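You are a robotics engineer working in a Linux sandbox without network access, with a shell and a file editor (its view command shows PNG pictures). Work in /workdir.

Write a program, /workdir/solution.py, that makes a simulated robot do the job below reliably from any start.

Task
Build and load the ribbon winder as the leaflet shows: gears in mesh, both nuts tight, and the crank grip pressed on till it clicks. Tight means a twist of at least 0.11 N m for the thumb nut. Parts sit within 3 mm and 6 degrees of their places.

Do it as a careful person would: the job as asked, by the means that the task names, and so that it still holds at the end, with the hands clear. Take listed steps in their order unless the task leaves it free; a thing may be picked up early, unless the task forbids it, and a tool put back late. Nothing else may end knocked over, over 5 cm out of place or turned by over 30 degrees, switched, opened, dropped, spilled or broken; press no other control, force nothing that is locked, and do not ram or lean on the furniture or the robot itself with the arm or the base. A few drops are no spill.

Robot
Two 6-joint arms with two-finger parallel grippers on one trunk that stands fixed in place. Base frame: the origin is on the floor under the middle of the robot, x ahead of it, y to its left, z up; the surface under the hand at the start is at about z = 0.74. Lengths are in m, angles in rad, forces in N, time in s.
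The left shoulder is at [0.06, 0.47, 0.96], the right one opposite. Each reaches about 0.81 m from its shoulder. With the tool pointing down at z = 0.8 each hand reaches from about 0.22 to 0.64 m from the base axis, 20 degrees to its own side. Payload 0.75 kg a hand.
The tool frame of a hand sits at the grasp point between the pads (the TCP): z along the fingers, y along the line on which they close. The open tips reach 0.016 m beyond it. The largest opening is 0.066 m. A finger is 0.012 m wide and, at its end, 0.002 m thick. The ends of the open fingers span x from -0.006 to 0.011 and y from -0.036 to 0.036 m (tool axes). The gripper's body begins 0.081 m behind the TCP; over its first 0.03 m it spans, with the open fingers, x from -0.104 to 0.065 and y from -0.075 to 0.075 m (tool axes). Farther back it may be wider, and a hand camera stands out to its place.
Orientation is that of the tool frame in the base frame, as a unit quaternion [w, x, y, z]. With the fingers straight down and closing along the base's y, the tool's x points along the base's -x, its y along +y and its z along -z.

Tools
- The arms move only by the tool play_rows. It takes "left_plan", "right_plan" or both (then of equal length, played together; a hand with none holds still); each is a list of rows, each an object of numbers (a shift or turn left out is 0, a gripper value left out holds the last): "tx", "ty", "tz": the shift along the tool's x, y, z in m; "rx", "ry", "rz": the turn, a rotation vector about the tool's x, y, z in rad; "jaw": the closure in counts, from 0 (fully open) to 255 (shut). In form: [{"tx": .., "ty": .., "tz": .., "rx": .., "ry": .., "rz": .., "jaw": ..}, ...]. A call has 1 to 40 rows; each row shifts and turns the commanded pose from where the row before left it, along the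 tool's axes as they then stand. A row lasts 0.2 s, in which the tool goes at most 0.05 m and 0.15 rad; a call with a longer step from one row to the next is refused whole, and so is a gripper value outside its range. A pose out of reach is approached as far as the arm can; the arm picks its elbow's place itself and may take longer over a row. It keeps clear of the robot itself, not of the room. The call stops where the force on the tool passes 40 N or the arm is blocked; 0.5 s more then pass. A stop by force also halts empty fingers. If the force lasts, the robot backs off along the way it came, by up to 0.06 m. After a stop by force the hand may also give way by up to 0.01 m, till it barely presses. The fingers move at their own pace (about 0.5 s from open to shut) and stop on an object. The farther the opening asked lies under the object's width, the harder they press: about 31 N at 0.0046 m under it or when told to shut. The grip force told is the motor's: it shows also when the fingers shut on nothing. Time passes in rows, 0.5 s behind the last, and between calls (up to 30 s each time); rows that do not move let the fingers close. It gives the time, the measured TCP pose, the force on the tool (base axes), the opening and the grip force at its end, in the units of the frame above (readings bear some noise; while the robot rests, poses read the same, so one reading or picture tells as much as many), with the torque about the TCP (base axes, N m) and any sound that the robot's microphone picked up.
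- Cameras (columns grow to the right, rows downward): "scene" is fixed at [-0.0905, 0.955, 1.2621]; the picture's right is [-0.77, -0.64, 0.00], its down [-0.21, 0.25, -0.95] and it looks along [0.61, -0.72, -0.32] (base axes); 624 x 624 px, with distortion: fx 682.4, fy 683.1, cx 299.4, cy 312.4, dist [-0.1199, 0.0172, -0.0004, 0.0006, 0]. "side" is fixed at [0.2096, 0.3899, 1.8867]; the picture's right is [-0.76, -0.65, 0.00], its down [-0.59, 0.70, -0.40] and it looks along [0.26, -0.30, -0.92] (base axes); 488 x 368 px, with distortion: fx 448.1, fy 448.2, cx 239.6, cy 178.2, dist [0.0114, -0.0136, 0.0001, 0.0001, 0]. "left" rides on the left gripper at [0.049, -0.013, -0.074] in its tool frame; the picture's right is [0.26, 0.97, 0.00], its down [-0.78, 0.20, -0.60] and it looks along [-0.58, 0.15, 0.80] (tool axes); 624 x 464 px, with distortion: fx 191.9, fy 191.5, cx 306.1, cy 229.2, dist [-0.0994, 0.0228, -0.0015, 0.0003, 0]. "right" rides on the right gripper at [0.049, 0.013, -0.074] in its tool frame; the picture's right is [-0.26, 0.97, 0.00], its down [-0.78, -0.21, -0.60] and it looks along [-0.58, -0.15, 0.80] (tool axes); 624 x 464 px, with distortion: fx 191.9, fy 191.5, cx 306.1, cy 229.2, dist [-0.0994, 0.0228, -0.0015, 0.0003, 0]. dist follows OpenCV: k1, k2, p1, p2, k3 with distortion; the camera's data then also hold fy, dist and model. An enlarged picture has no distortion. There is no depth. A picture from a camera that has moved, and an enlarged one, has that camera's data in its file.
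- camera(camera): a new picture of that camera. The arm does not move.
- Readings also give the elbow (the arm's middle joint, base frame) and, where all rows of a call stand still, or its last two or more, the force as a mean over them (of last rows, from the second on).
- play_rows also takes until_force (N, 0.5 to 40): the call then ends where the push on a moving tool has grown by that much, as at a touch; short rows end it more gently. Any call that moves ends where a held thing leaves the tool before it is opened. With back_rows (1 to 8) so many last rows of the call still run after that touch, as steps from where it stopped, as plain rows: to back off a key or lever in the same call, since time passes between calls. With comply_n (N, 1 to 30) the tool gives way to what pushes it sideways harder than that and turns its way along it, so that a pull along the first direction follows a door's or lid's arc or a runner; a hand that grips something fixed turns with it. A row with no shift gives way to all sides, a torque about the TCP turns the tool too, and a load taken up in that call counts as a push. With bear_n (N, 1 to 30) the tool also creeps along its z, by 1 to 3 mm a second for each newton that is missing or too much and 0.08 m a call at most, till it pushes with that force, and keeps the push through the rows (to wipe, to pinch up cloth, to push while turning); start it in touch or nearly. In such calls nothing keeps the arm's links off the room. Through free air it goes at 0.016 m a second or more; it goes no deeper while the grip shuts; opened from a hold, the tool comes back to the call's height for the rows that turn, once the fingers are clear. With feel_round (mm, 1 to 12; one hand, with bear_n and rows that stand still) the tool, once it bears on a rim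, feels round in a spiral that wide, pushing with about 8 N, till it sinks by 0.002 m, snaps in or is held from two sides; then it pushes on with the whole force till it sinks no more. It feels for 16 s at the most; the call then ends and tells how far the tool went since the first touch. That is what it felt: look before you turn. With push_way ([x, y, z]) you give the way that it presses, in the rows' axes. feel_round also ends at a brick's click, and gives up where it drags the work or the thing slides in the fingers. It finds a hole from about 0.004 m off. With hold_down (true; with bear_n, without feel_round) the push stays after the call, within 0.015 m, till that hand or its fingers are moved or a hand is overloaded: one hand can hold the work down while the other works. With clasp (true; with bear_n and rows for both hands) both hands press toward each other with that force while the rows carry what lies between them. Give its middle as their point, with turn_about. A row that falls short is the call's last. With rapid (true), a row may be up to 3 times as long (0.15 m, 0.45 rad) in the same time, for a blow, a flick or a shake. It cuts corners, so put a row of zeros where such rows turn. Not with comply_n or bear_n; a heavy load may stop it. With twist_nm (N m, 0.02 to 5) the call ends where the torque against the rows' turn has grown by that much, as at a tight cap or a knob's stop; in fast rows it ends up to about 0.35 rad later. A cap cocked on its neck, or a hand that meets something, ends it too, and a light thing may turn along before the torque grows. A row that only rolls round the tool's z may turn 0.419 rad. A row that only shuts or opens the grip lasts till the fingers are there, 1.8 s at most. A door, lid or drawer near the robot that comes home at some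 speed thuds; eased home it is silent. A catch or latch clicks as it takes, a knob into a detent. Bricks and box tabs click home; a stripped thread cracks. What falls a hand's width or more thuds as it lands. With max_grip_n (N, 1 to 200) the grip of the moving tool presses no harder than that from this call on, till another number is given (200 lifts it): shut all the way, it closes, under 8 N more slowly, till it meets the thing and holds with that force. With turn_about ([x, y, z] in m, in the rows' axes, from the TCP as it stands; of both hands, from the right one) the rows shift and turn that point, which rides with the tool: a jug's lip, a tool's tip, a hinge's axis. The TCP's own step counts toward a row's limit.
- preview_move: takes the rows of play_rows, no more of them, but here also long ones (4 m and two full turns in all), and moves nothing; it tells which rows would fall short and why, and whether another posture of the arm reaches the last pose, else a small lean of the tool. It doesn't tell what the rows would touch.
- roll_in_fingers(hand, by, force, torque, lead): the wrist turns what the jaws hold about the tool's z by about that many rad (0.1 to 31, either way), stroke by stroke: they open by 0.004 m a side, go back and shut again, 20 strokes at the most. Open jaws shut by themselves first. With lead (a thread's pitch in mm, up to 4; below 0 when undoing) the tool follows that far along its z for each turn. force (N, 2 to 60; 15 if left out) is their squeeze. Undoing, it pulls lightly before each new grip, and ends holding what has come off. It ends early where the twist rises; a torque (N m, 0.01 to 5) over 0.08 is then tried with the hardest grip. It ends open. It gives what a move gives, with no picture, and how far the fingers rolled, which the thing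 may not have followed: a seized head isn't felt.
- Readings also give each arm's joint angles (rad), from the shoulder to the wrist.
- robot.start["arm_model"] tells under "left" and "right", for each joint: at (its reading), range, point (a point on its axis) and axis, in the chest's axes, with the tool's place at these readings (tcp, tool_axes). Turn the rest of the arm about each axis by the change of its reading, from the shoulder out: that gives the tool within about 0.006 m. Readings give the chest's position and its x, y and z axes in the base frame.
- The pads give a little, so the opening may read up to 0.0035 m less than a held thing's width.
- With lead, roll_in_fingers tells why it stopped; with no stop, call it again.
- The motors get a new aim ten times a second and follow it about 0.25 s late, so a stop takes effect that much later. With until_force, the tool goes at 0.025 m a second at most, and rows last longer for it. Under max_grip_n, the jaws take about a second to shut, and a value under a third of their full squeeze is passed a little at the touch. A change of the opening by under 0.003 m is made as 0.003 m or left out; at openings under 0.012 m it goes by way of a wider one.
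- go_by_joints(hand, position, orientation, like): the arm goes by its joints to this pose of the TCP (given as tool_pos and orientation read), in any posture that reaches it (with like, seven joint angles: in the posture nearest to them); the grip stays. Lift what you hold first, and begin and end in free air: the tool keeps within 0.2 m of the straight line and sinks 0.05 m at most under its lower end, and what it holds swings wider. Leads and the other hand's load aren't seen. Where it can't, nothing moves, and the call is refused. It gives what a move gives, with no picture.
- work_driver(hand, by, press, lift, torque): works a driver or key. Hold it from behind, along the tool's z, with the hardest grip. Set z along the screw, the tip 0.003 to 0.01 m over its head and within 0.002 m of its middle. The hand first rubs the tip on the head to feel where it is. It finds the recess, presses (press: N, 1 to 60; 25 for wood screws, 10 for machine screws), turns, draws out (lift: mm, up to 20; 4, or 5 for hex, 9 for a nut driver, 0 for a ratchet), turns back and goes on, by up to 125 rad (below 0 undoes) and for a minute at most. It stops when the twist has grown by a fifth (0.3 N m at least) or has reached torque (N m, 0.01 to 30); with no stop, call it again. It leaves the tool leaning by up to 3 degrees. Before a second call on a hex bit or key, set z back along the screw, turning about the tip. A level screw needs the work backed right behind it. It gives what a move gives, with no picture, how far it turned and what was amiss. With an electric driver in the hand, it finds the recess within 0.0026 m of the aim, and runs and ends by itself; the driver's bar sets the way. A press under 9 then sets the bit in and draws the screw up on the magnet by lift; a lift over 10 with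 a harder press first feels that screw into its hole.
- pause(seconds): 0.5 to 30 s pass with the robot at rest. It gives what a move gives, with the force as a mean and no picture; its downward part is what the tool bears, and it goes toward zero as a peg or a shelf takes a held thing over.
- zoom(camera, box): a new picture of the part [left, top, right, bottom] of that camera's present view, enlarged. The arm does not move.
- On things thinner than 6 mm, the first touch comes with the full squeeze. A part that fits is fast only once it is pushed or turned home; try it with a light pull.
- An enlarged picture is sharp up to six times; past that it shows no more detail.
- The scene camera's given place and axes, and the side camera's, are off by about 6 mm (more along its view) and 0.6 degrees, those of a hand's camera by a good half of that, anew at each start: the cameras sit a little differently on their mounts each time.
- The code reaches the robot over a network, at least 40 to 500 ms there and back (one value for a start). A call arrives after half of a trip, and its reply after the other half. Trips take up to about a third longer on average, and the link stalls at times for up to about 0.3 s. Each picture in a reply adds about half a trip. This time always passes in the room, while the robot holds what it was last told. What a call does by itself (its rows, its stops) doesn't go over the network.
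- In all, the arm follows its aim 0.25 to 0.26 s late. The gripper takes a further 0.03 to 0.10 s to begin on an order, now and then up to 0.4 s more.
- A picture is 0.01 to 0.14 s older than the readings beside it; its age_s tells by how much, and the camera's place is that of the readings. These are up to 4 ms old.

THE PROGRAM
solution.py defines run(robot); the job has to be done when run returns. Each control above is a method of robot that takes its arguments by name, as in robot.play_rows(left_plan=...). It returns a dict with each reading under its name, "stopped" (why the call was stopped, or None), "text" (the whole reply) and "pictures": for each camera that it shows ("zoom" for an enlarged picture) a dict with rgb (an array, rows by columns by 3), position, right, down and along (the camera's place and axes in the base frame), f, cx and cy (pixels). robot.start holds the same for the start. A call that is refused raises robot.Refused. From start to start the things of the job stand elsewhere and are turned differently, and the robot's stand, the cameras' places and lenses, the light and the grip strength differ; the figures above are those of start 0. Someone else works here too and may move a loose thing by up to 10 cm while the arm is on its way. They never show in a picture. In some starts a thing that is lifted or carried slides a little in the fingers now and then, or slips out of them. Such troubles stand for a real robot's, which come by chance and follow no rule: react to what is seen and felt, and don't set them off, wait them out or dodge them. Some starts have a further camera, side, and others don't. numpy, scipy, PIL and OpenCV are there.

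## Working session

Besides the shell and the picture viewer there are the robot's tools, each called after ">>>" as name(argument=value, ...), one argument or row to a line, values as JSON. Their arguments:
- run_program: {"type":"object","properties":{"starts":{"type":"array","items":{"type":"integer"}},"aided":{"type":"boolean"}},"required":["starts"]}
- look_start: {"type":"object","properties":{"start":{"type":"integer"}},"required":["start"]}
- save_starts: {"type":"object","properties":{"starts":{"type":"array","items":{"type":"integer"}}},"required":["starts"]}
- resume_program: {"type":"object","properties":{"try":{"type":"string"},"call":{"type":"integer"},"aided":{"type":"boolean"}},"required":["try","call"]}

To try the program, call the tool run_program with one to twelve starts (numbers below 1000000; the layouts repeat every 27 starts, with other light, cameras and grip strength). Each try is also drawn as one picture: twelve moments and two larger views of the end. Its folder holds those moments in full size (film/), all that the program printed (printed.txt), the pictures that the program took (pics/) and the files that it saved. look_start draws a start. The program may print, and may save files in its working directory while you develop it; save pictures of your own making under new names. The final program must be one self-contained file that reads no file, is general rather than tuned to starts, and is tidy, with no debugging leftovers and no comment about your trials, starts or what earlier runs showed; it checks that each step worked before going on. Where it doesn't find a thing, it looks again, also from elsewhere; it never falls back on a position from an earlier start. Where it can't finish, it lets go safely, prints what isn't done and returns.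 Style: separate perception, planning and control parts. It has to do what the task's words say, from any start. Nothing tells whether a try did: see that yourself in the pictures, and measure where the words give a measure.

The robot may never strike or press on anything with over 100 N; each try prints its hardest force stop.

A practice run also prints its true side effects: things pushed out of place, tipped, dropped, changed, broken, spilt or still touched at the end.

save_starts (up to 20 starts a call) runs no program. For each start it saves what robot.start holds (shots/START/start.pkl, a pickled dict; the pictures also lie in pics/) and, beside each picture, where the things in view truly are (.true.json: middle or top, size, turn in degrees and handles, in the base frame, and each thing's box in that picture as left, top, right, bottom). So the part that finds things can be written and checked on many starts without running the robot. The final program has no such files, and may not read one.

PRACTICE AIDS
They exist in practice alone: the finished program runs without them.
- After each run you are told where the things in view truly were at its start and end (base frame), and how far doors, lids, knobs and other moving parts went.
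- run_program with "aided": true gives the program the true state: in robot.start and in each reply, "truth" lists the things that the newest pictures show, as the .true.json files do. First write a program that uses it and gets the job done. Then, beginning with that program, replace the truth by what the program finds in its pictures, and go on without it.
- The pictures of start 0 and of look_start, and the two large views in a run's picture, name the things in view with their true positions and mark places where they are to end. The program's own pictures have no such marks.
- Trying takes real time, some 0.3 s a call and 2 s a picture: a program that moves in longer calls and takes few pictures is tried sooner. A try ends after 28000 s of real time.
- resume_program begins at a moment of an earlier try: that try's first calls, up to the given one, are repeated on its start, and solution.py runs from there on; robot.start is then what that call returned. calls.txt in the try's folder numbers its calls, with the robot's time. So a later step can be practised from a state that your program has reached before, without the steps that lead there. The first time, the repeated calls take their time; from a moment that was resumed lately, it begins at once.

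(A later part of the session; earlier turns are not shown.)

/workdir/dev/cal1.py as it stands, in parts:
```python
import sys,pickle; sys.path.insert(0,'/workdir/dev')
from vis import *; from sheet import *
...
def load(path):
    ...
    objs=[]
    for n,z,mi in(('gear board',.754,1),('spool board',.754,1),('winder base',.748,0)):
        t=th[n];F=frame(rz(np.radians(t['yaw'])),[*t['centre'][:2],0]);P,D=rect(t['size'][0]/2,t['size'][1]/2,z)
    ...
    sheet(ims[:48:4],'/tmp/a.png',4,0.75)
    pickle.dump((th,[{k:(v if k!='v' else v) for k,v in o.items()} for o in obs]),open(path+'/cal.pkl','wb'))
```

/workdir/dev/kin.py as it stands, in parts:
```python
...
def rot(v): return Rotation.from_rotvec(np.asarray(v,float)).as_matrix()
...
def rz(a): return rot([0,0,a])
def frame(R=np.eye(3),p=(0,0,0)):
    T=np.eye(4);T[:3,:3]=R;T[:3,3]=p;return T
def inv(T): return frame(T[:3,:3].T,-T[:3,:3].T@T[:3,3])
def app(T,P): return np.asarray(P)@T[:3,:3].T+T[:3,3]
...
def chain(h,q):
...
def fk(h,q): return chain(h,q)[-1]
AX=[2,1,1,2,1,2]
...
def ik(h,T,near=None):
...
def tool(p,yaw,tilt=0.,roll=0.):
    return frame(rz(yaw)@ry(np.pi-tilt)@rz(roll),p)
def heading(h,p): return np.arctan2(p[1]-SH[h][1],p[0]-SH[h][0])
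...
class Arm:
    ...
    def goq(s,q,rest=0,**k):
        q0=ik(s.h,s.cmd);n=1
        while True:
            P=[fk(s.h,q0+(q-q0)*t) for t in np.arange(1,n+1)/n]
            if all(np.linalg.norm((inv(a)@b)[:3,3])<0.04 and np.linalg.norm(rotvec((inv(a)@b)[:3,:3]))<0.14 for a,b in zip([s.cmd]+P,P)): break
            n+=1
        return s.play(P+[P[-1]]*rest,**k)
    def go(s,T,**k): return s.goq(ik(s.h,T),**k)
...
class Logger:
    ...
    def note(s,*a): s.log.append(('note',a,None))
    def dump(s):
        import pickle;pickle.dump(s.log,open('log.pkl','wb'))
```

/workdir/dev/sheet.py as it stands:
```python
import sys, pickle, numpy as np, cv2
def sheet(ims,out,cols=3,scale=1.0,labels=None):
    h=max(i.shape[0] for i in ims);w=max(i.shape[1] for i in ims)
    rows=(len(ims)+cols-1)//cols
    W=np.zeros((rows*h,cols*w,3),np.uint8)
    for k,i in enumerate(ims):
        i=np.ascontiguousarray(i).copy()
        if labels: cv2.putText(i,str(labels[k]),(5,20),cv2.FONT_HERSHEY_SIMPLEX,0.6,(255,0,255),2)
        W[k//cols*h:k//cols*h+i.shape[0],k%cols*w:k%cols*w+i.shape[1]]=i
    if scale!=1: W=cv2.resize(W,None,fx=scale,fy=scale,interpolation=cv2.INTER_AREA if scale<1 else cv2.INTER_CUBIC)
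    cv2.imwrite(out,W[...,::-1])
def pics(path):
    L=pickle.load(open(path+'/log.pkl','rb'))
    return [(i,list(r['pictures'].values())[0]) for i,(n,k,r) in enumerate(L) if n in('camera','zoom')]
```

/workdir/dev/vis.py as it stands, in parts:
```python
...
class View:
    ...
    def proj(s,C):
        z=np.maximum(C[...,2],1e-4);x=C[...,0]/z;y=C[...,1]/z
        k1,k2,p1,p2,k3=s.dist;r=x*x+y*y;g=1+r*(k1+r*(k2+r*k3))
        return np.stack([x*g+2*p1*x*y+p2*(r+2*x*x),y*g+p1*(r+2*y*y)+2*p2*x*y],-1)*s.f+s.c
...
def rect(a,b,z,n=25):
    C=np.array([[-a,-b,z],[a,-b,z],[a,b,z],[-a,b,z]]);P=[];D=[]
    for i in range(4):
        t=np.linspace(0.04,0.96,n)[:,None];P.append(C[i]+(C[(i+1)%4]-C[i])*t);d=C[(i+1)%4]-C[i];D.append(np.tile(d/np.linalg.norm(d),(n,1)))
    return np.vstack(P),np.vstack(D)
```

View /tmp/a.png

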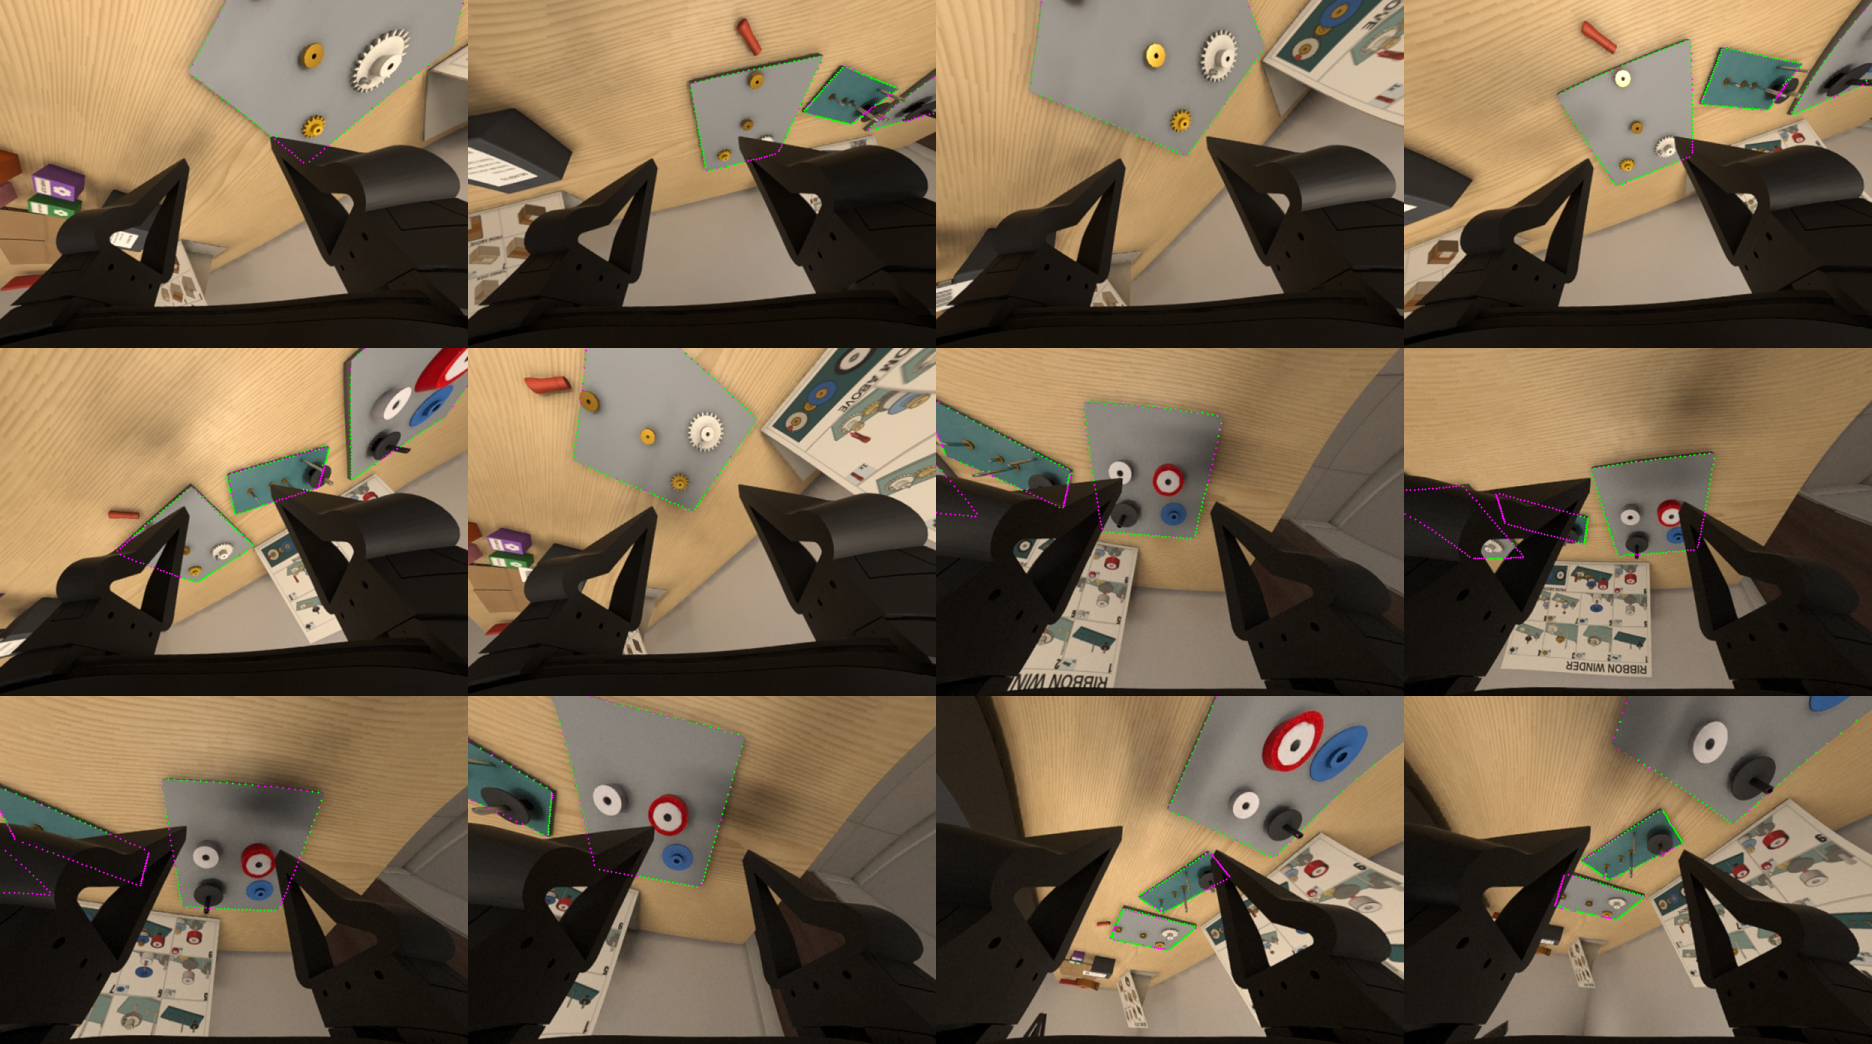

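```bash
cd /workdir; python3 dev/cal1.py runs/004_start6 > /tmp/o6.txt; cat > dev/cal2.py <<'EOF'
import sys,pickle; sys.path.insert(0,'/workdir/dev')
from vis import *
from scipy.optimize import least_squares
np.set_printoptions(suppress=True,linewidth=170,precision=3)
def grav(h,q):
    F=chain(h,q);ms=[(1,[0.03,0,0.2],0.8),(2,[0,0,0.1],0.32),(3,[0,0,0.05],0.41),(4,[0,0,0.05],0.115),(5,[0,0,-0.09],0.5)]
    t=np.zeros(6)
    for i,c,m in ms:
        p=app(F[i],c)
        for j in range(i+1): t[j]+=np.cross(p-F[j][:3,3],[0,0,-9.81*m])@F[j][:3,AX[j]]
    return t
for path in sys.argv[1:]:
    th,obs=pickle.load(open(path+'/cal.pkl','rb'))
    obs=[o for o in obs if o['rms']<0.6 and np.linalg.norm(o['Tc'][:3,3]-o['v'].T[:3,3])<0.03]
    names=['gear board','spool board','winder base']
    for o in obs:
        o['g']=grav(o['h'],o['q']);o['M']=inv(o['T'])@o['v'].T; o['q']=ik(o['h'],o['T'])*0+o['q'];o['e']=ik(o['h'],o['cmd'])-o['q']
    Mn={h:obs[[o['h'] for o in obs].index(h)]['M'] for h in('left','right')}
    def res(x,mode,per=False):
        out=[]
        for k,o in enumerate(obs):
            a=x[:30] if o['h']=='right' else x[30:60]
            dq=a[:6].copy()
            if mode>=1: dq+=a[12:18]*o['g']
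            if mode>=2: dq+=a[18:24]*np.tanh(o['g']/0.05)
            if mode>=3: dq+=a[24:30]*o['e']*100
            T=fk(o['h'],o['q']+dq)@Mn[o['h']]@frame(rot(a[6:9]),a[9:12]);Ti=inv(T);r=[]
            for j,(n,e) in enumerate(zip(names,o['E'])):
                t=th[n];b=x[60+3*j:63+3*j];F=frame(rz(np.radians(t['yaw'])+b[0]),[t['centre'][0]+b[1],t['centre'][1]+b[2],0])
                P,D=rect(t['size'][0]/2+x[70+(j==2)],t['size'][1]/2+x[70+(j==2)],.754 if j<2 else .748+x[69])
                r.append(((o['v'].proj(app(Ti@F,P[e[0]]))-e[1][e[0]])*e[2][e[0]]).sum(1))
            out.append(np.concatenate(r))
        if per: return out
        return np.r_[np.concatenate(out),x[:60]*10,x[60:69]*np.tile([100,2000,2000],3),x[69:]*10]
    x=np.zeros(72)
    for mode in range(4):
        s=least_squares(res,x,args=(mode,),loss='soft_l1',f_scale=0.3,x_scale=0.01,max_nfev=25);x=s.x
        print(path,'mode',mode,'cost',s.cost,'med',np.median(np.abs(s.fun)))
        for a in (x[:30],x[30:60]): print('   off',np.degrees(a[:6]),'cam',np.degrees(a[6:9]),a[9:12]*1000,'\n   comp',np.degrees(a[12:18]),'back',np.degrees(a[18:24]),'fr',a[24:30]*100)
        print('   objs',x[60:]*1000)
        print('   ',np.array([np.median(np.abs(r)) for r in res(x,mode,True)]).round(2))
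    print(np.array([o['g'] for o in obs[:5]]));print(np.array([o['e'] for o in obs[:10]])*1000)
EOF
time python3 dev/cal2.py runs/004_start1 runs/004_start6
```

```text
runs/004_start1 mode 0 cost 550.5469827445239 med 0.26443358599225225
   off [-0.199  0.142 -0.575 -0.751  2.78  -0.554] cam [-0.079  0.605 -0.24 ] [ 1.541 -2.774 -8.692] 
   comp [ 0.  0. -0.  0. -0. -0.] back [-0.  0.  0. -0. -0.  0.] fr [-0.  0. -0. -0.  0. -0.]
   off [-0.11  -0.177  0.091 -0.676 -0.058  4.033] cam [-0.145 -1.36   1.624] [-0.935  0.784  1.078] 
   comp [-0.  0. -0. -0. -0.  0.] back [-0.  0.  0. -0.  0.  0.] fr [ 0.  0. -0. -0.  0. -0.]
   objs [ -6.533  -3.265  -3.471 -11.084   0.373  -3.564   0.862  -2.096  -3.96    1.545  -0.127  -0.238]
    [0.08 0.36 0.23 0.18 0.11 0.18 0.22 0.31 0.29 0.5  0.3  0.25 0.31 0.41 0.16 0.52 0.13 0.2  0.48 0.23 0.23 0.26 0.53 0.3  0.24 0.53 0.41 0.2  0.25 0.3  0.28 0.39 0.2
 0.31 0.26 0.2  0.65 0.25 0.23 0.28 0.28 0.18 0.25 0.18 0.28 0.65 0.16]
runs/004_start1 mode 1 cost 540.9152100561563 med 0.2674454610979878
   off [-0.21   0.237 -0.61  -0.738  2.884 -0.556] cam [-0.07   0.611 -0.238] [ 1.488 -3.034 -8.317] 
   comp [-0.    -0.009 -0.048  0.454  0.267  0.   ] back [ 0.  0. -0. -0. -0.  0.] fr [ 0.  0. -0.  0.  0.  0.]
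   off [-0.075 -0.094 -0.279 -0.675 -0.024  4.048] cam [-0.142 -1.376  1.612] [-0.879  0.676  1.239] 
   comp [-0.    -0.012  0.104  0.182 -0.011 -0.   ] back [ 0. -0. -0. -0.  0. -0.] fr [ 0. -0.  0.  0.  0. -0.]
   objs [ -6.64   -2.858  -3.314 -10.743   0.699  -3.384   0.906  -1.709  -3.797   1.557  -0.12   -0.224]
    [0.11 0.29 0.29 0.19 0.14 0.2  0.23 0.29 0.32 0.46 0.26 0.24 0.28 0.44 0.17 0.43 0.14 0.18 0.48 0.31 0.24 0.26 0.58 0.3  0.34 0.45 0.47 0.2  0.27 0.27 0.36 0.27 0.25
 0.26 0.23 0.18 0.64 0.22 0.23 0.27 0.3  0.21 0.24 0.17 0.28 0.46 0.16]
runs/004_start1 mode 2 cost 534.433641207469 med 0.26535342988760896
   off [-0.221  0.089 -0.288 -0.725  2.91  -0.566] cam [-0.073  0.615 -0.247] [ 1.507 -3.247 -8.087] 
   comp [-0.    -0.005 -0.065 -2.141  0.196  0.   ] back [ 0.     0.089 -0.288  0.194  0.044 -0.   ] fr [-0.  0. -0. -0. -0.  0.]
   off [-0.062 -0.065 -0.129 -0.694 -0.029  4.065] cam [-0.144 -1.368  1.623] [-0.907  0.705  1.243] 
   comp [ 0.    -0.008  0.101 -1.112 -0.232  0.   ] back [ 0.    -0.065 -0.129  0.107  0.056  0.   ] fr [-0.  0. -0.  0. -0.  0.]
   objs [ -6.545  -2.849  -3.336 -10.678   0.689  -3.289   1.073  -1.716  -3.758   1.566  -0.099  -0.217]
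    [0.1  0.33 0.27 0.2  0.14 0.2  0.21 0.29 0.26 0.34 0.23 0.24 0.27 0.41 0.17 0.42 0.12 0.18 0.45 0.36 0.26 0.29 0.51 0.32 0.29 0.41 0.48 0.21 0.28 0.28 0.33 0.2  0.22
 0.18 0.25 0.19 0.5  0.28 0.28 0.26 0.35 0.27 0.25 0.2  0.29 0.49 0.15]
runs/004_start1 mode 3 cost 497.94815607249274 med 0.24603538528635327
   off [-0.205  0.003 -0.193 -0.672  2.87  -0.575] cam [-0.042  0.605 -0.263] [ 1.517 -2.993 -8.312] 
   comp [-0.     0.018 -0.101 -4.357  0.227  0.   ] back [-0.     0.003 -0.193  0.336  0.05  -0.   ] fr [ 0.012 -0.034  0.036  0.067  0.117  0.013]
   off [-0.08  -0.083 -0.137 -0.696 -0.05   4.038] cam [-0.15  -1.4    1.586] [-0.643  0.751  0.937] 
   comp [-0.    -0.012  0.144  0.03  -0.544  0.   ] back [ 0.    -0.083 -0.137  0.027  0.083  0.   ] fr [ 0.048  0.031  0.003  0.092 -0.05   0.04 ]
   objs [ -6.324  -3.241  -3.327 -10.471   0.212  -2.906   0.874  -2.103  -3.57    1.528  -0.041  -0.193]
    [0.41 0.29 0.34 0.16 0.22 0.19 0.23 0.24 0.48 0.25 0.24 0.27 0.17 0.34 0.26 0.24 0.11 0.22 0.42 0.25 0.19 0.27 0.31 0.3  0.43 0.47 0.31 0.18 0.23 0.31 0.18 0.22 0.15
 0.16 0.22 0.22 0.25 0.31 0.21 0.25 0.44 0.2  0.23 0.22 0.28 0.46 0.21]
[[ 0.     5.261  2.812  0.005  0.1    0.   ]
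 [ 0.     5.985  2.905 -0.005  0.082  0.   ]
 [ 0.     6.069  2.956  0.004  0.056 -0.   ]
 [ 0.     5.287  3.213 -0.024  0.151  0.   ]
 [ 0.     2.985  2.975 -0.029  0.24   0.   ]]
[[  2.449 -24.692   1.914 -19.406  -3.245  12.272]
 [  0.57   11.632  -8.421  -8.222   4.611  -0.863]
 [  0.306  18.76  -13.945  -8.198   7.63    5.482]
 [ -0.967 -22.873   1.509  -0.077   3.636  -3.693]
 [  2.575 -16.81    6.924 -22.568 -11.112  19.72 ]
 [  4.123  15.705 -15.467  -5.308   9.248   1.159]
 [ -0.284  12.184  -7.848  -7.803   2.901  -2.911]
 [  2.689   9.849 -12.256 -15.328   8.212   4.678]
 [  4.151 -26.535   4.154 -19.813  -9.03   11.875]
 [  5.428  14.023 -12.303  -6.284   5.619  -2.073]]
runs/004_start6 mode 0 cost 740.5549138922551 med 0.3235134929486046
   off [ 0.815  0.138 -0.077 -2.181  1.212  1.214] cam [-0.367 -0.424  1.086] [ 3.03  -1.194 -1.272] 
   comp [-0.  0. -0.  0.  0. -0.] back [-0. -0. -0.  0.  0.  0.] fr [-0. -0.  0.  0. -0.  0.]
   off [-0.62   0.126 -0.116  1.62   1.194  0.891] cam [-0.165 -0.411  0.738] [ 3.082 -1.854 -3.057] 
   comp [-0.  0.  0. -0. -0.  0.] back [-0.  0.  0. -0.  0. -0.] fr [-0. -0. -0. -0. -0. -0.]
   objs [ 1.095 -3.45   0.204 -1.398 -3.483  0.136 -7.486 -3.4   -0.054  1.346 -0.331 -0.141]
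    [0.81 0.21 0.21 0.33 0.38 0.2  0.27 0.43 0.24 0.29 0.82 0.47 0.36 0.36 0.55 0.93 0.34 0.4  0.32 0.34 0.28 0.15 0.31 0.93 0.47 0.2  0.63 0.25 0.36 0.41 0.41 0.22 0.64
 0.32 0.17 0.27 0.44 0.21 0.56 0.64 0.3  0.2  0.38 0.35 0.2  0.31 0.61 0.25]
runs/004_start6 mode 1 cost 707.8712494751318 med 0.2962822576072537
   off [ 0.761  0.224  0.447 -2.196  1.314  1.193] cam [-0.372 -0.406  1.083] [ 3.068 -1.117 -1.558] 
   comp [ 0.     0.006 -0.244  0.315  0.226 -0.   ] back [-0.  0.  0. -0. -0.  0.] fr [-0.  0. -0.  0.  0.  0.]
   off [-0.579  0.214  0.55   1.65   1.362  0.892] cam [-0.162 -0.432  0.719] [ 3.147 -2.133 -2.883] 
   comp [-0.    -0.001 -0.305  0.2    0.395 -0.   ] back [ 0.  0. -0. -0.  0. -0.] fr [ 0. -0.  0.  0. -0. -0.]
   objs [ 0.575 -2.7   -0.073 -0.747 -2.772  0.398 -7.541 -2.558 -0.062  1.329 -0.2   -0.067]
    [1.13 0.15 0.2  0.22 0.41 0.17 0.27 0.41 0.37 0.33 0.95 0.49 0.34 0.31 0.4  0.74 0.27 0.36 0.17 0.34 0.35 0.1  0.25 1.17 0.41 0.28 0.68 0.18 0.3  0.32 0.28 0.26 0.57
 0.55 0.13 0.19 0.44 0.18 0.62 0.75 0.29 0.24 0.22 0.28 0.22 0.25 0.42 0.21]
runs/004_start6 mode 2 cost 693.1233958887055 med 0.2839741626037295
   off [ 0.761  0.152  0.209 -2.208  1.314  1.205] cam [-0.372 -0.408  1.092] [ 3.058 -0.878 -1.822] 
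   comp [ 0.     0.001 -0.234  3.271  0.399  0.   ] back [-0.     0.152  0.209 -0.213 -0.084  0.   ] fr [ 0. -0. -0.  0. -0. -0.]
   off [-0.622  0.12   0.222  1.673  1.336  0.862] cam [-0.143 -0.414  0.701] [ 3.168 -2.158 -2.708] 
   comp [ 0.    -0.005 -0.273  4.598  0.452  0.   ] back [-0.     0.12   0.222 -0.334 -0.014 -0.   ] fr [ 0. -0.  0. -0. -0. -0.]
   objs [ 0.103 -2.653 -0.124 -0.749 -2.667  0.091 -7.69  -2.495 -0.214  1.405 -0.244 -0.113]
    [1.03 0.15 0.21 0.22 0.4  0.18 0.26 0.42 0.36 0.27 0.91 0.42 0.36 0.32 0.36 0.72 0.26 0.3  0.18 0.33 0.28 0.15 0.24 1.16 0.41 0.26 0.68 0.15 0.33 0.32 0.24 0.26 0.59
 0.41 0.17 0.18 0.44 0.21 0.51 0.7  0.28 0.17 0.19 0.31 0.2  0.14 0.38 0.23]
runs/004_start6 mode 3 cost 649.6182288399717 med 0.2593092964939921
   off [ 0.776  0.228  0.148 -2.247  1.33   1.22 ] cam [-0.382 -0.384  1.141] [ 2.837 -0.827 -2.144] 
   comp [ 0.    -0.02  -0.203  5.907  0.325 -0.   ] back [ 0.     0.228  0.148 -0.355 -0.071  0.   ] fr [-0.061  0.044  0.029  0.065  0.018  0.047]
   off [-0.598  0.142  0.039  1.666  1.373  0.885] cam [-0.118 -0.432  0.712] [ 3.1   -2.142 -2.586] 
   comp [ 0.    -0.017 -0.152  3.755  0.235 -0.   ] back [-0.     0.142  0.039 -0.277 -0.05   0.   ] fr [0.028 0.007 0.084 0.012 0.02  0.011]
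   objs [-0.234 -2.428 -0.527 -0.623 -2.292  0.056 -7.921 -2.234 -0.438  1.367 -0.113 -0.033]
    [0.94 0.15 0.21 0.17 0.15 0.18 0.26 0.41 0.23 0.41 0.68 0.3  0.32 0.21 0.25 0.85 0.32 0.27 0.17 0.32 0.34 0.23 0.21 1.   0.32 0.28 0.48 0.37 0.21 0.4  0.2  0.24 0.51
 0.27 0.17 0.18 0.31 0.25 0.53 0.71 0.17 0.18 0.26 0.33 0.21 0.17 0.24 0.22]
[[ 0.     5.209  2.831  0.004  0.108 -0.   ]
 [ 0.     5.95   2.903 -0.005  0.085  0.   ]
 [ 0.     6.063  2.95   0.005  0.055  0.   ]
 [ 0.     5.3    3.211 -0.027  0.149  0.   ]
 [ 0.     2.99   2.986 -0.03   0.243 -0.   ]]
[[ -1.551 -10.692  -5.086 -22.406   3.755  13.272]
 [  4.57   18.632 -19.421  -8.222  13.611   5.137]
 [  4.306  18.76  -17.945  -7.198   9.63    7.482]
 [ -1.967 -25.873   3.509  -4.077   1.636  -0.693]
 [  9.575 -15.81   10.924 -26.568 -10.112  28.72 ]
 [  6.123  11.705  -6.467  -6.308   2.248  -1.841]
 [ -0.284  12.184 -16.848  -5.803  14.901  -0.911]
 [  1.689   3.849  -1.256 -11.328   1.212   2.678]
 [  8.151 -33.535  10.154 -19.813  -9.03   16.875]
 [ 10.428   7.023   1.697  -4.284   2.619   1.927]]
real	2m27.777s
user	2m38.395s
sys	0m0.691s
```

```bash
cd /workdir; cat > dev/e3.py <<'EOF'
def run(robot):
    robot=Logger(robot)
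    try:
        A=Arm(robot,'right');B=Arm(robot,'left')
        A.go(tool([0.3,-0.45,1.1],0));B.go(tool([0.3,0.45,1.1],0))
        v=View(robot.start['pictures']['scene'])
        for t in robot.start['truth']:
            if t['name'] not in ('large gear','small gear','geared spindle','empty core','top flange','supply roll','thumb nut','crank grip','winder base'): continue
            cs=[np.array(t['centre'])]
            if t['name']=='winder base':
                d=rz(np.radians(t['yaw']))[:,0];cs=[cs[0]+d*k for k in(-0.07,0,0.06)]
            for c in cs:
                u=v.proj(app(inv(v.T),c));robot.note(t['name'],c)
                u=np.clip(u,53,624-53)
                robot.zoom(camera='scene',box=[int(u[0]-52),int(u[1]-52),int(u[0]+52),int(u[1]+52)])
        robot.camera(camera='scene')
        # friction in joint space
        q=ik('right',tool([0.36,-0.08,0.88],heading('right',[0.36,-0.08])))
        A.goq(q,rest=2)
        for j in range(6):
            for s in (0.06,-0.06,-0.06,0.06):
                q=q.copy();q[j]+=s
                A.goq(q);robot.note('q',j,q)
                robot.pause(seconds=0.5);robot.pause(seconds=2)
    finally: robot.dump()
EOF
(cat dev/kin.py; grep -v 'from kin' dev/vis.py; cat dev/e3.py) > solution.py
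```

```text
(no output)
```

>>> run_program(
  starts=[3,6,13,7],
  aided=true,
)

```text
start 3: the program ran to its end; ended at 124 s after 88 calls; force stops 0; side effects: none; picture: runs/005_start3/film.png
truly, at the start (base frame, m): winder base middle [0.546, -0.067, 0.783], turned -76.0 degrees; large gear middle [0.599, -0.334, 0.766], turned -89.0 degrees; small gear middle [0.572, -0.402, 0.763], turned 1.0 degrees; geared spindle middle [0.62, 0.14, 0.785], turned -90.0 degrees; empty core middle [0.542, 0.133, 0.766], turned -26.0 degrees; top flange middle [0.608, 0.236, 0.76], turned -126.0 degrees; supply roll middle [0.495, 0.245, 0.766], turned -90.0 degrees; thumb nut middle [0.416, 0.032, 0.747], turned 126.0 degrees; thumb nut middle [0.501, -0.35, 0.76], turned 90.0 degrees; crank grip middle [0.459, -0.201, 0.747], turned 83.0 degrees; spool board middle [0.555, 0.19, 0.747], turned -90.0 degrees; gear board middle [0.54, -0.38, 0.747], turned -89.0 degrees
truly, at the end (base frame, m): winder base middle [0.546, -0.067, 0.783], turned -76.0 degrees; large gear middle [0.599, -0.334, 0.766], turned -89.0 degrees; small gear middle [0.572, -0.402, 0.763], turned 1.0 degrees; geared spindle middle [0.62, 0.14, 0.785], turned -90.0 degrees; empty core middle [0.542, 0.133, 0.766], turned -26.0 degrees; top flange middle [0.608, 0.236, 0.76], turned -126.0 degrees; supply roll middle [0.495, 0.245, 0.766], turned -90.0 degrees; thumb nut middle [0.416, 0.032, 0.747], turned 126.0 degrees; thumb nut middle [0.501, -0.35, 0.76], turned 90.0 degrees; crank grip middle [0.459, -0.201, 0.747], turned 83.0 degrees; spool board middle [0.555, 0.19, 0.747], turned -90.0 degrees; gear board middle [0.54, -0.38, 0.747], turned -89.0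 degrees

start 6: the program ran to its end; ended at 151 s after 88 calls; force stops 0; side effects: none; picture: runs/005_start6/film.png
truly, at the start (base frame, m): winder base middle [0.546, 0.012, 0.783], turned 118.0 degrees; large gear middle [0.613, -0.189, 0.766], turned 132.0 degrees; small gear middle [0.617, -0.29, 0.763], turned -167.0 degrees; geared spindle middle [0.597, 0.23, 0.785], turned 20.0 degrees; empty core middle [0.495, 0.265, 0.766], turned -17.0 degrees; top flange middle [0.62, 0.345, 0.76], turned -90.0 degrees; supply roll middle [0.495, 0.345, 0.766], turned -90.0 degrees; thumb nut middle [0.716, -0.331, 0.747], turned 29.0 degrees; thumb nut middle [0.536, -0.283, 0.76], turned 63.0 degrees; crank grip middle [0.419, -0.297, 0.758], turned 162.0 degrees; spool board middle [0.555, 0.29, 0.747], turned -90.0 degrees; gear board middle [0.555, -0.25, 0.747], turned -90.0 degrees
truly, at the end (base frame, m): winder base middle [0.546, 0.012, 0.783], turned 118.0 degrees; large gear middle [0.613, -0.189, 0.766], turned 132.0 degrees; small gear middle [0.617, -0.29, 0.763], turned -167.0 degrees; geared spindle middle [0.597, 0.23, 0.785], turned 20.0 degrees; empty core middle [0.495, 0.265, 0.766], turned -17.0 degrees; top flange middle [0.62, 0.345, 0.76], turned -90.0 degrees; supply roll middle [0.495, 0.345, 0.766], turned -90.0 degrees; thumb nut middle [0.716, -0.331, 0.747], turned 29.0 degrees; thumb nut middle [0.536, -0.283, 0.76], turned 63.0 degrees; crank grip middle [0.419, -0.297, 0.758], turned 162.0 degrees; gear board middle [0.555, -0.25, 0.747], turned -90.0 degrees; spool board middle [0.555, 0.29, 0.747], turned -90.0 degrees

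start 13: the program ran to its end; ended at 121 s after 88 calls; force stops 0; side effects: none; picture: runs/005_start13/film.png
truly, at the start (base frame, m): winder base middle [0.571, -0.068, 0.783], turned -114.0 degrees; large gear middle [0.607, -0.294, 0.766], turned -132.0 degrees; small gear middle [0.602, -0.399, 0.763], turned 84.0 degrees; geared spindle middle [0.62, 0.14, 0.785], turned -90.0 degrees; empty core middle [0.495, 0.14, 0.766], turned -90.0 degrees; top flange middle [0.62, 0.245, 0.76], turned -90.0 degrees; supply roll middle [0.514, 0.226, 0.766], turned 131.0 degrees; thumb nut middle [0.674, -0.382, 0.76], turned -28.0 degrees; thumb nut middle [0.55, -0.364, 0.76], turned -86.0 degrees; crank grip middle [0.583, -0.501, 0.747], turned 163.0 degrees; spool board middle [0.555, 0.19, 0.747], turned -90.0 degrees; gear board middle [0.568, -0.349, 0.747], turned -93.0 degrees
truly, at the end (base frame, m): winder base middle [0.571, -0.068, 0.783], turned -114.0 degrees; large gear middle [0.607, -0.294, 0.766], turned -132.0 degrees; small gear middle [0.602, -0.399, 0.763], turned 84.0 degrees; geared spindle middle [0.62, 0.14, 0.785], turned -90.0 degrees; empty core middle [0.495, 0.14, 0.766], turned -90.0 degrees; top flange middle [0.62, 0.245, 0.76], turned -90.0 degrees; supply roll middle [0.514, 0.226, 0.766], turned 131.0 degrees; thumb nut middle [0.674, -0.382, 0.76], turned -28.0 degrees; thumb nut middle [0.55, -0.364, 0.76], turned -86.0 degrees; crank grip middle [0.583, -0.501, 0.747], turned 163.0 degrees; spool board middle [0.555, 0.19, 0.747], turned -90.0 degrees; gear board middle [0.568, -0.349, 0.747], turned -93.0 degrees

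start 7: the program ran to its end; ended at 117 s after 88 calls; force stops 0; side effects: none; picture: runs/005_start7/film.png
truly, at the start (base frame, m): winder base middle [0.542, 0.015, 0.783], turned -118.0 degrees; large gear middle [0.613, -0.283, 0.766], turned -107.0 degrees; small gear middle [0.528, -0.299, 0.763], turned 73.0 degrees; geared spindle middle [0.584, 0.244, 0.785], turned -2.0 degrees; empty core middle [0.495, 0.24, 0.766], turned -90.0 degrees; top flange middle [0.62, 0.345, 0.76], turned -90.0 degrees; supply roll middle [0.548, 0.345, 0.766], turned 179.0 degrees; thumb nut middle [0.69, -0.189, 0.752], turned 59.0 degrees; thumb nut middle [0.51, -0.227, 0.76], turned 64.0 degrees; crank grip middle [0.392, -0.234, 0.747], turned 177.0 degrees; gear board middle [0.549, -0.244, 0.747], turned -91.0 degrees
truly, at the end (base frame, m): winder base middle [0.542, 0.015, 0.783], turned -118.0 degrees; large gear middle [0.613, -0.283, 0.766], turned -107.0 degrees; small gear middle [0.528, -0.299, 0.763], turned 73.0 degrees; geared spindle middle [0.584, 0.244, 0.785], turned -2.0 degrees; empty core middle [0.495, 0.24, 0.766], turned -90.0 degrees; top flange middle [0.62, 0.345, 0.76], turned -90.0 degrees; supply roll middle [0.548, 0.345, 0.766], turned 179.0 degrees; thumb nut middle [0.69, -0.189, 0.752], turned 59.0 degrees; thumb nut middle [0.51, -0.227, 0.76], turned 64.0 degrees; crank grip middle [0.392, -0.234, 0.747], turned 177.0 degrees; gear board middle [0.549, -0.244, 0.747], turned -91.0 degrees; spool board middle [0.555, 0.29, 0.747], turned -90.0 degrees
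```

```bash
cd /workdir; ls -l --time-style=full-iso runs/005*/{solution.py,log.pkl}; python3 - <<'EOF'
import sys; sys.path.insert(0,'/workdir/dev')
from sheet import *
for s in (3,6,13,7):
    P=pics(f'/workdir/runs/005_start{s}')
    sheet([p['rgb'] for i,p in P[:6]],f'/tmp/g{s}a.png',3,1,[i for i,p in P[:6]])
    sheet([p['rgb'] for i,p in P[6:12]],f'/tmp/g{s}b.png',3,1,[i for i,p in P[6:12]])
EOF
```

```text
-rw-r--r-- 1 agent agent 18947091 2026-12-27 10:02:04.240016574 +0000 runs/005_start13/log.pkl
-rw-r--r-- 1 agent agent     6896 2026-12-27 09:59:54.332204109 +0000 runs/005_start13/solution.py
-rw-r--r-- 1 agent agent 18950511 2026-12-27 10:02:07.092016446 +0000 runs/005_start3/log.pkl
-rw-r--r-- 1 agent agent     6896 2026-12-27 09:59:54.996671239 +0000 runs/005_start3/solution.py
-rw-r--r-- 1 agent agent 18954725 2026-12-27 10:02:31.932015330 +0000 runs/005_start6/log.pkl
-rw-r--r-- 1 agent agent     6896 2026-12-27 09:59:54.874122051 +0000 runs/005_start6/solution.py
-rw-r--r-- 1 agent agent 18954116 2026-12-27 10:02:02.384016657 +0000 runs/005_start7/log.pkl
-rw-r--r-- 1 agent agent     6896 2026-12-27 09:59:55.194046555 +0000 runs/005_start7/solution.py
```

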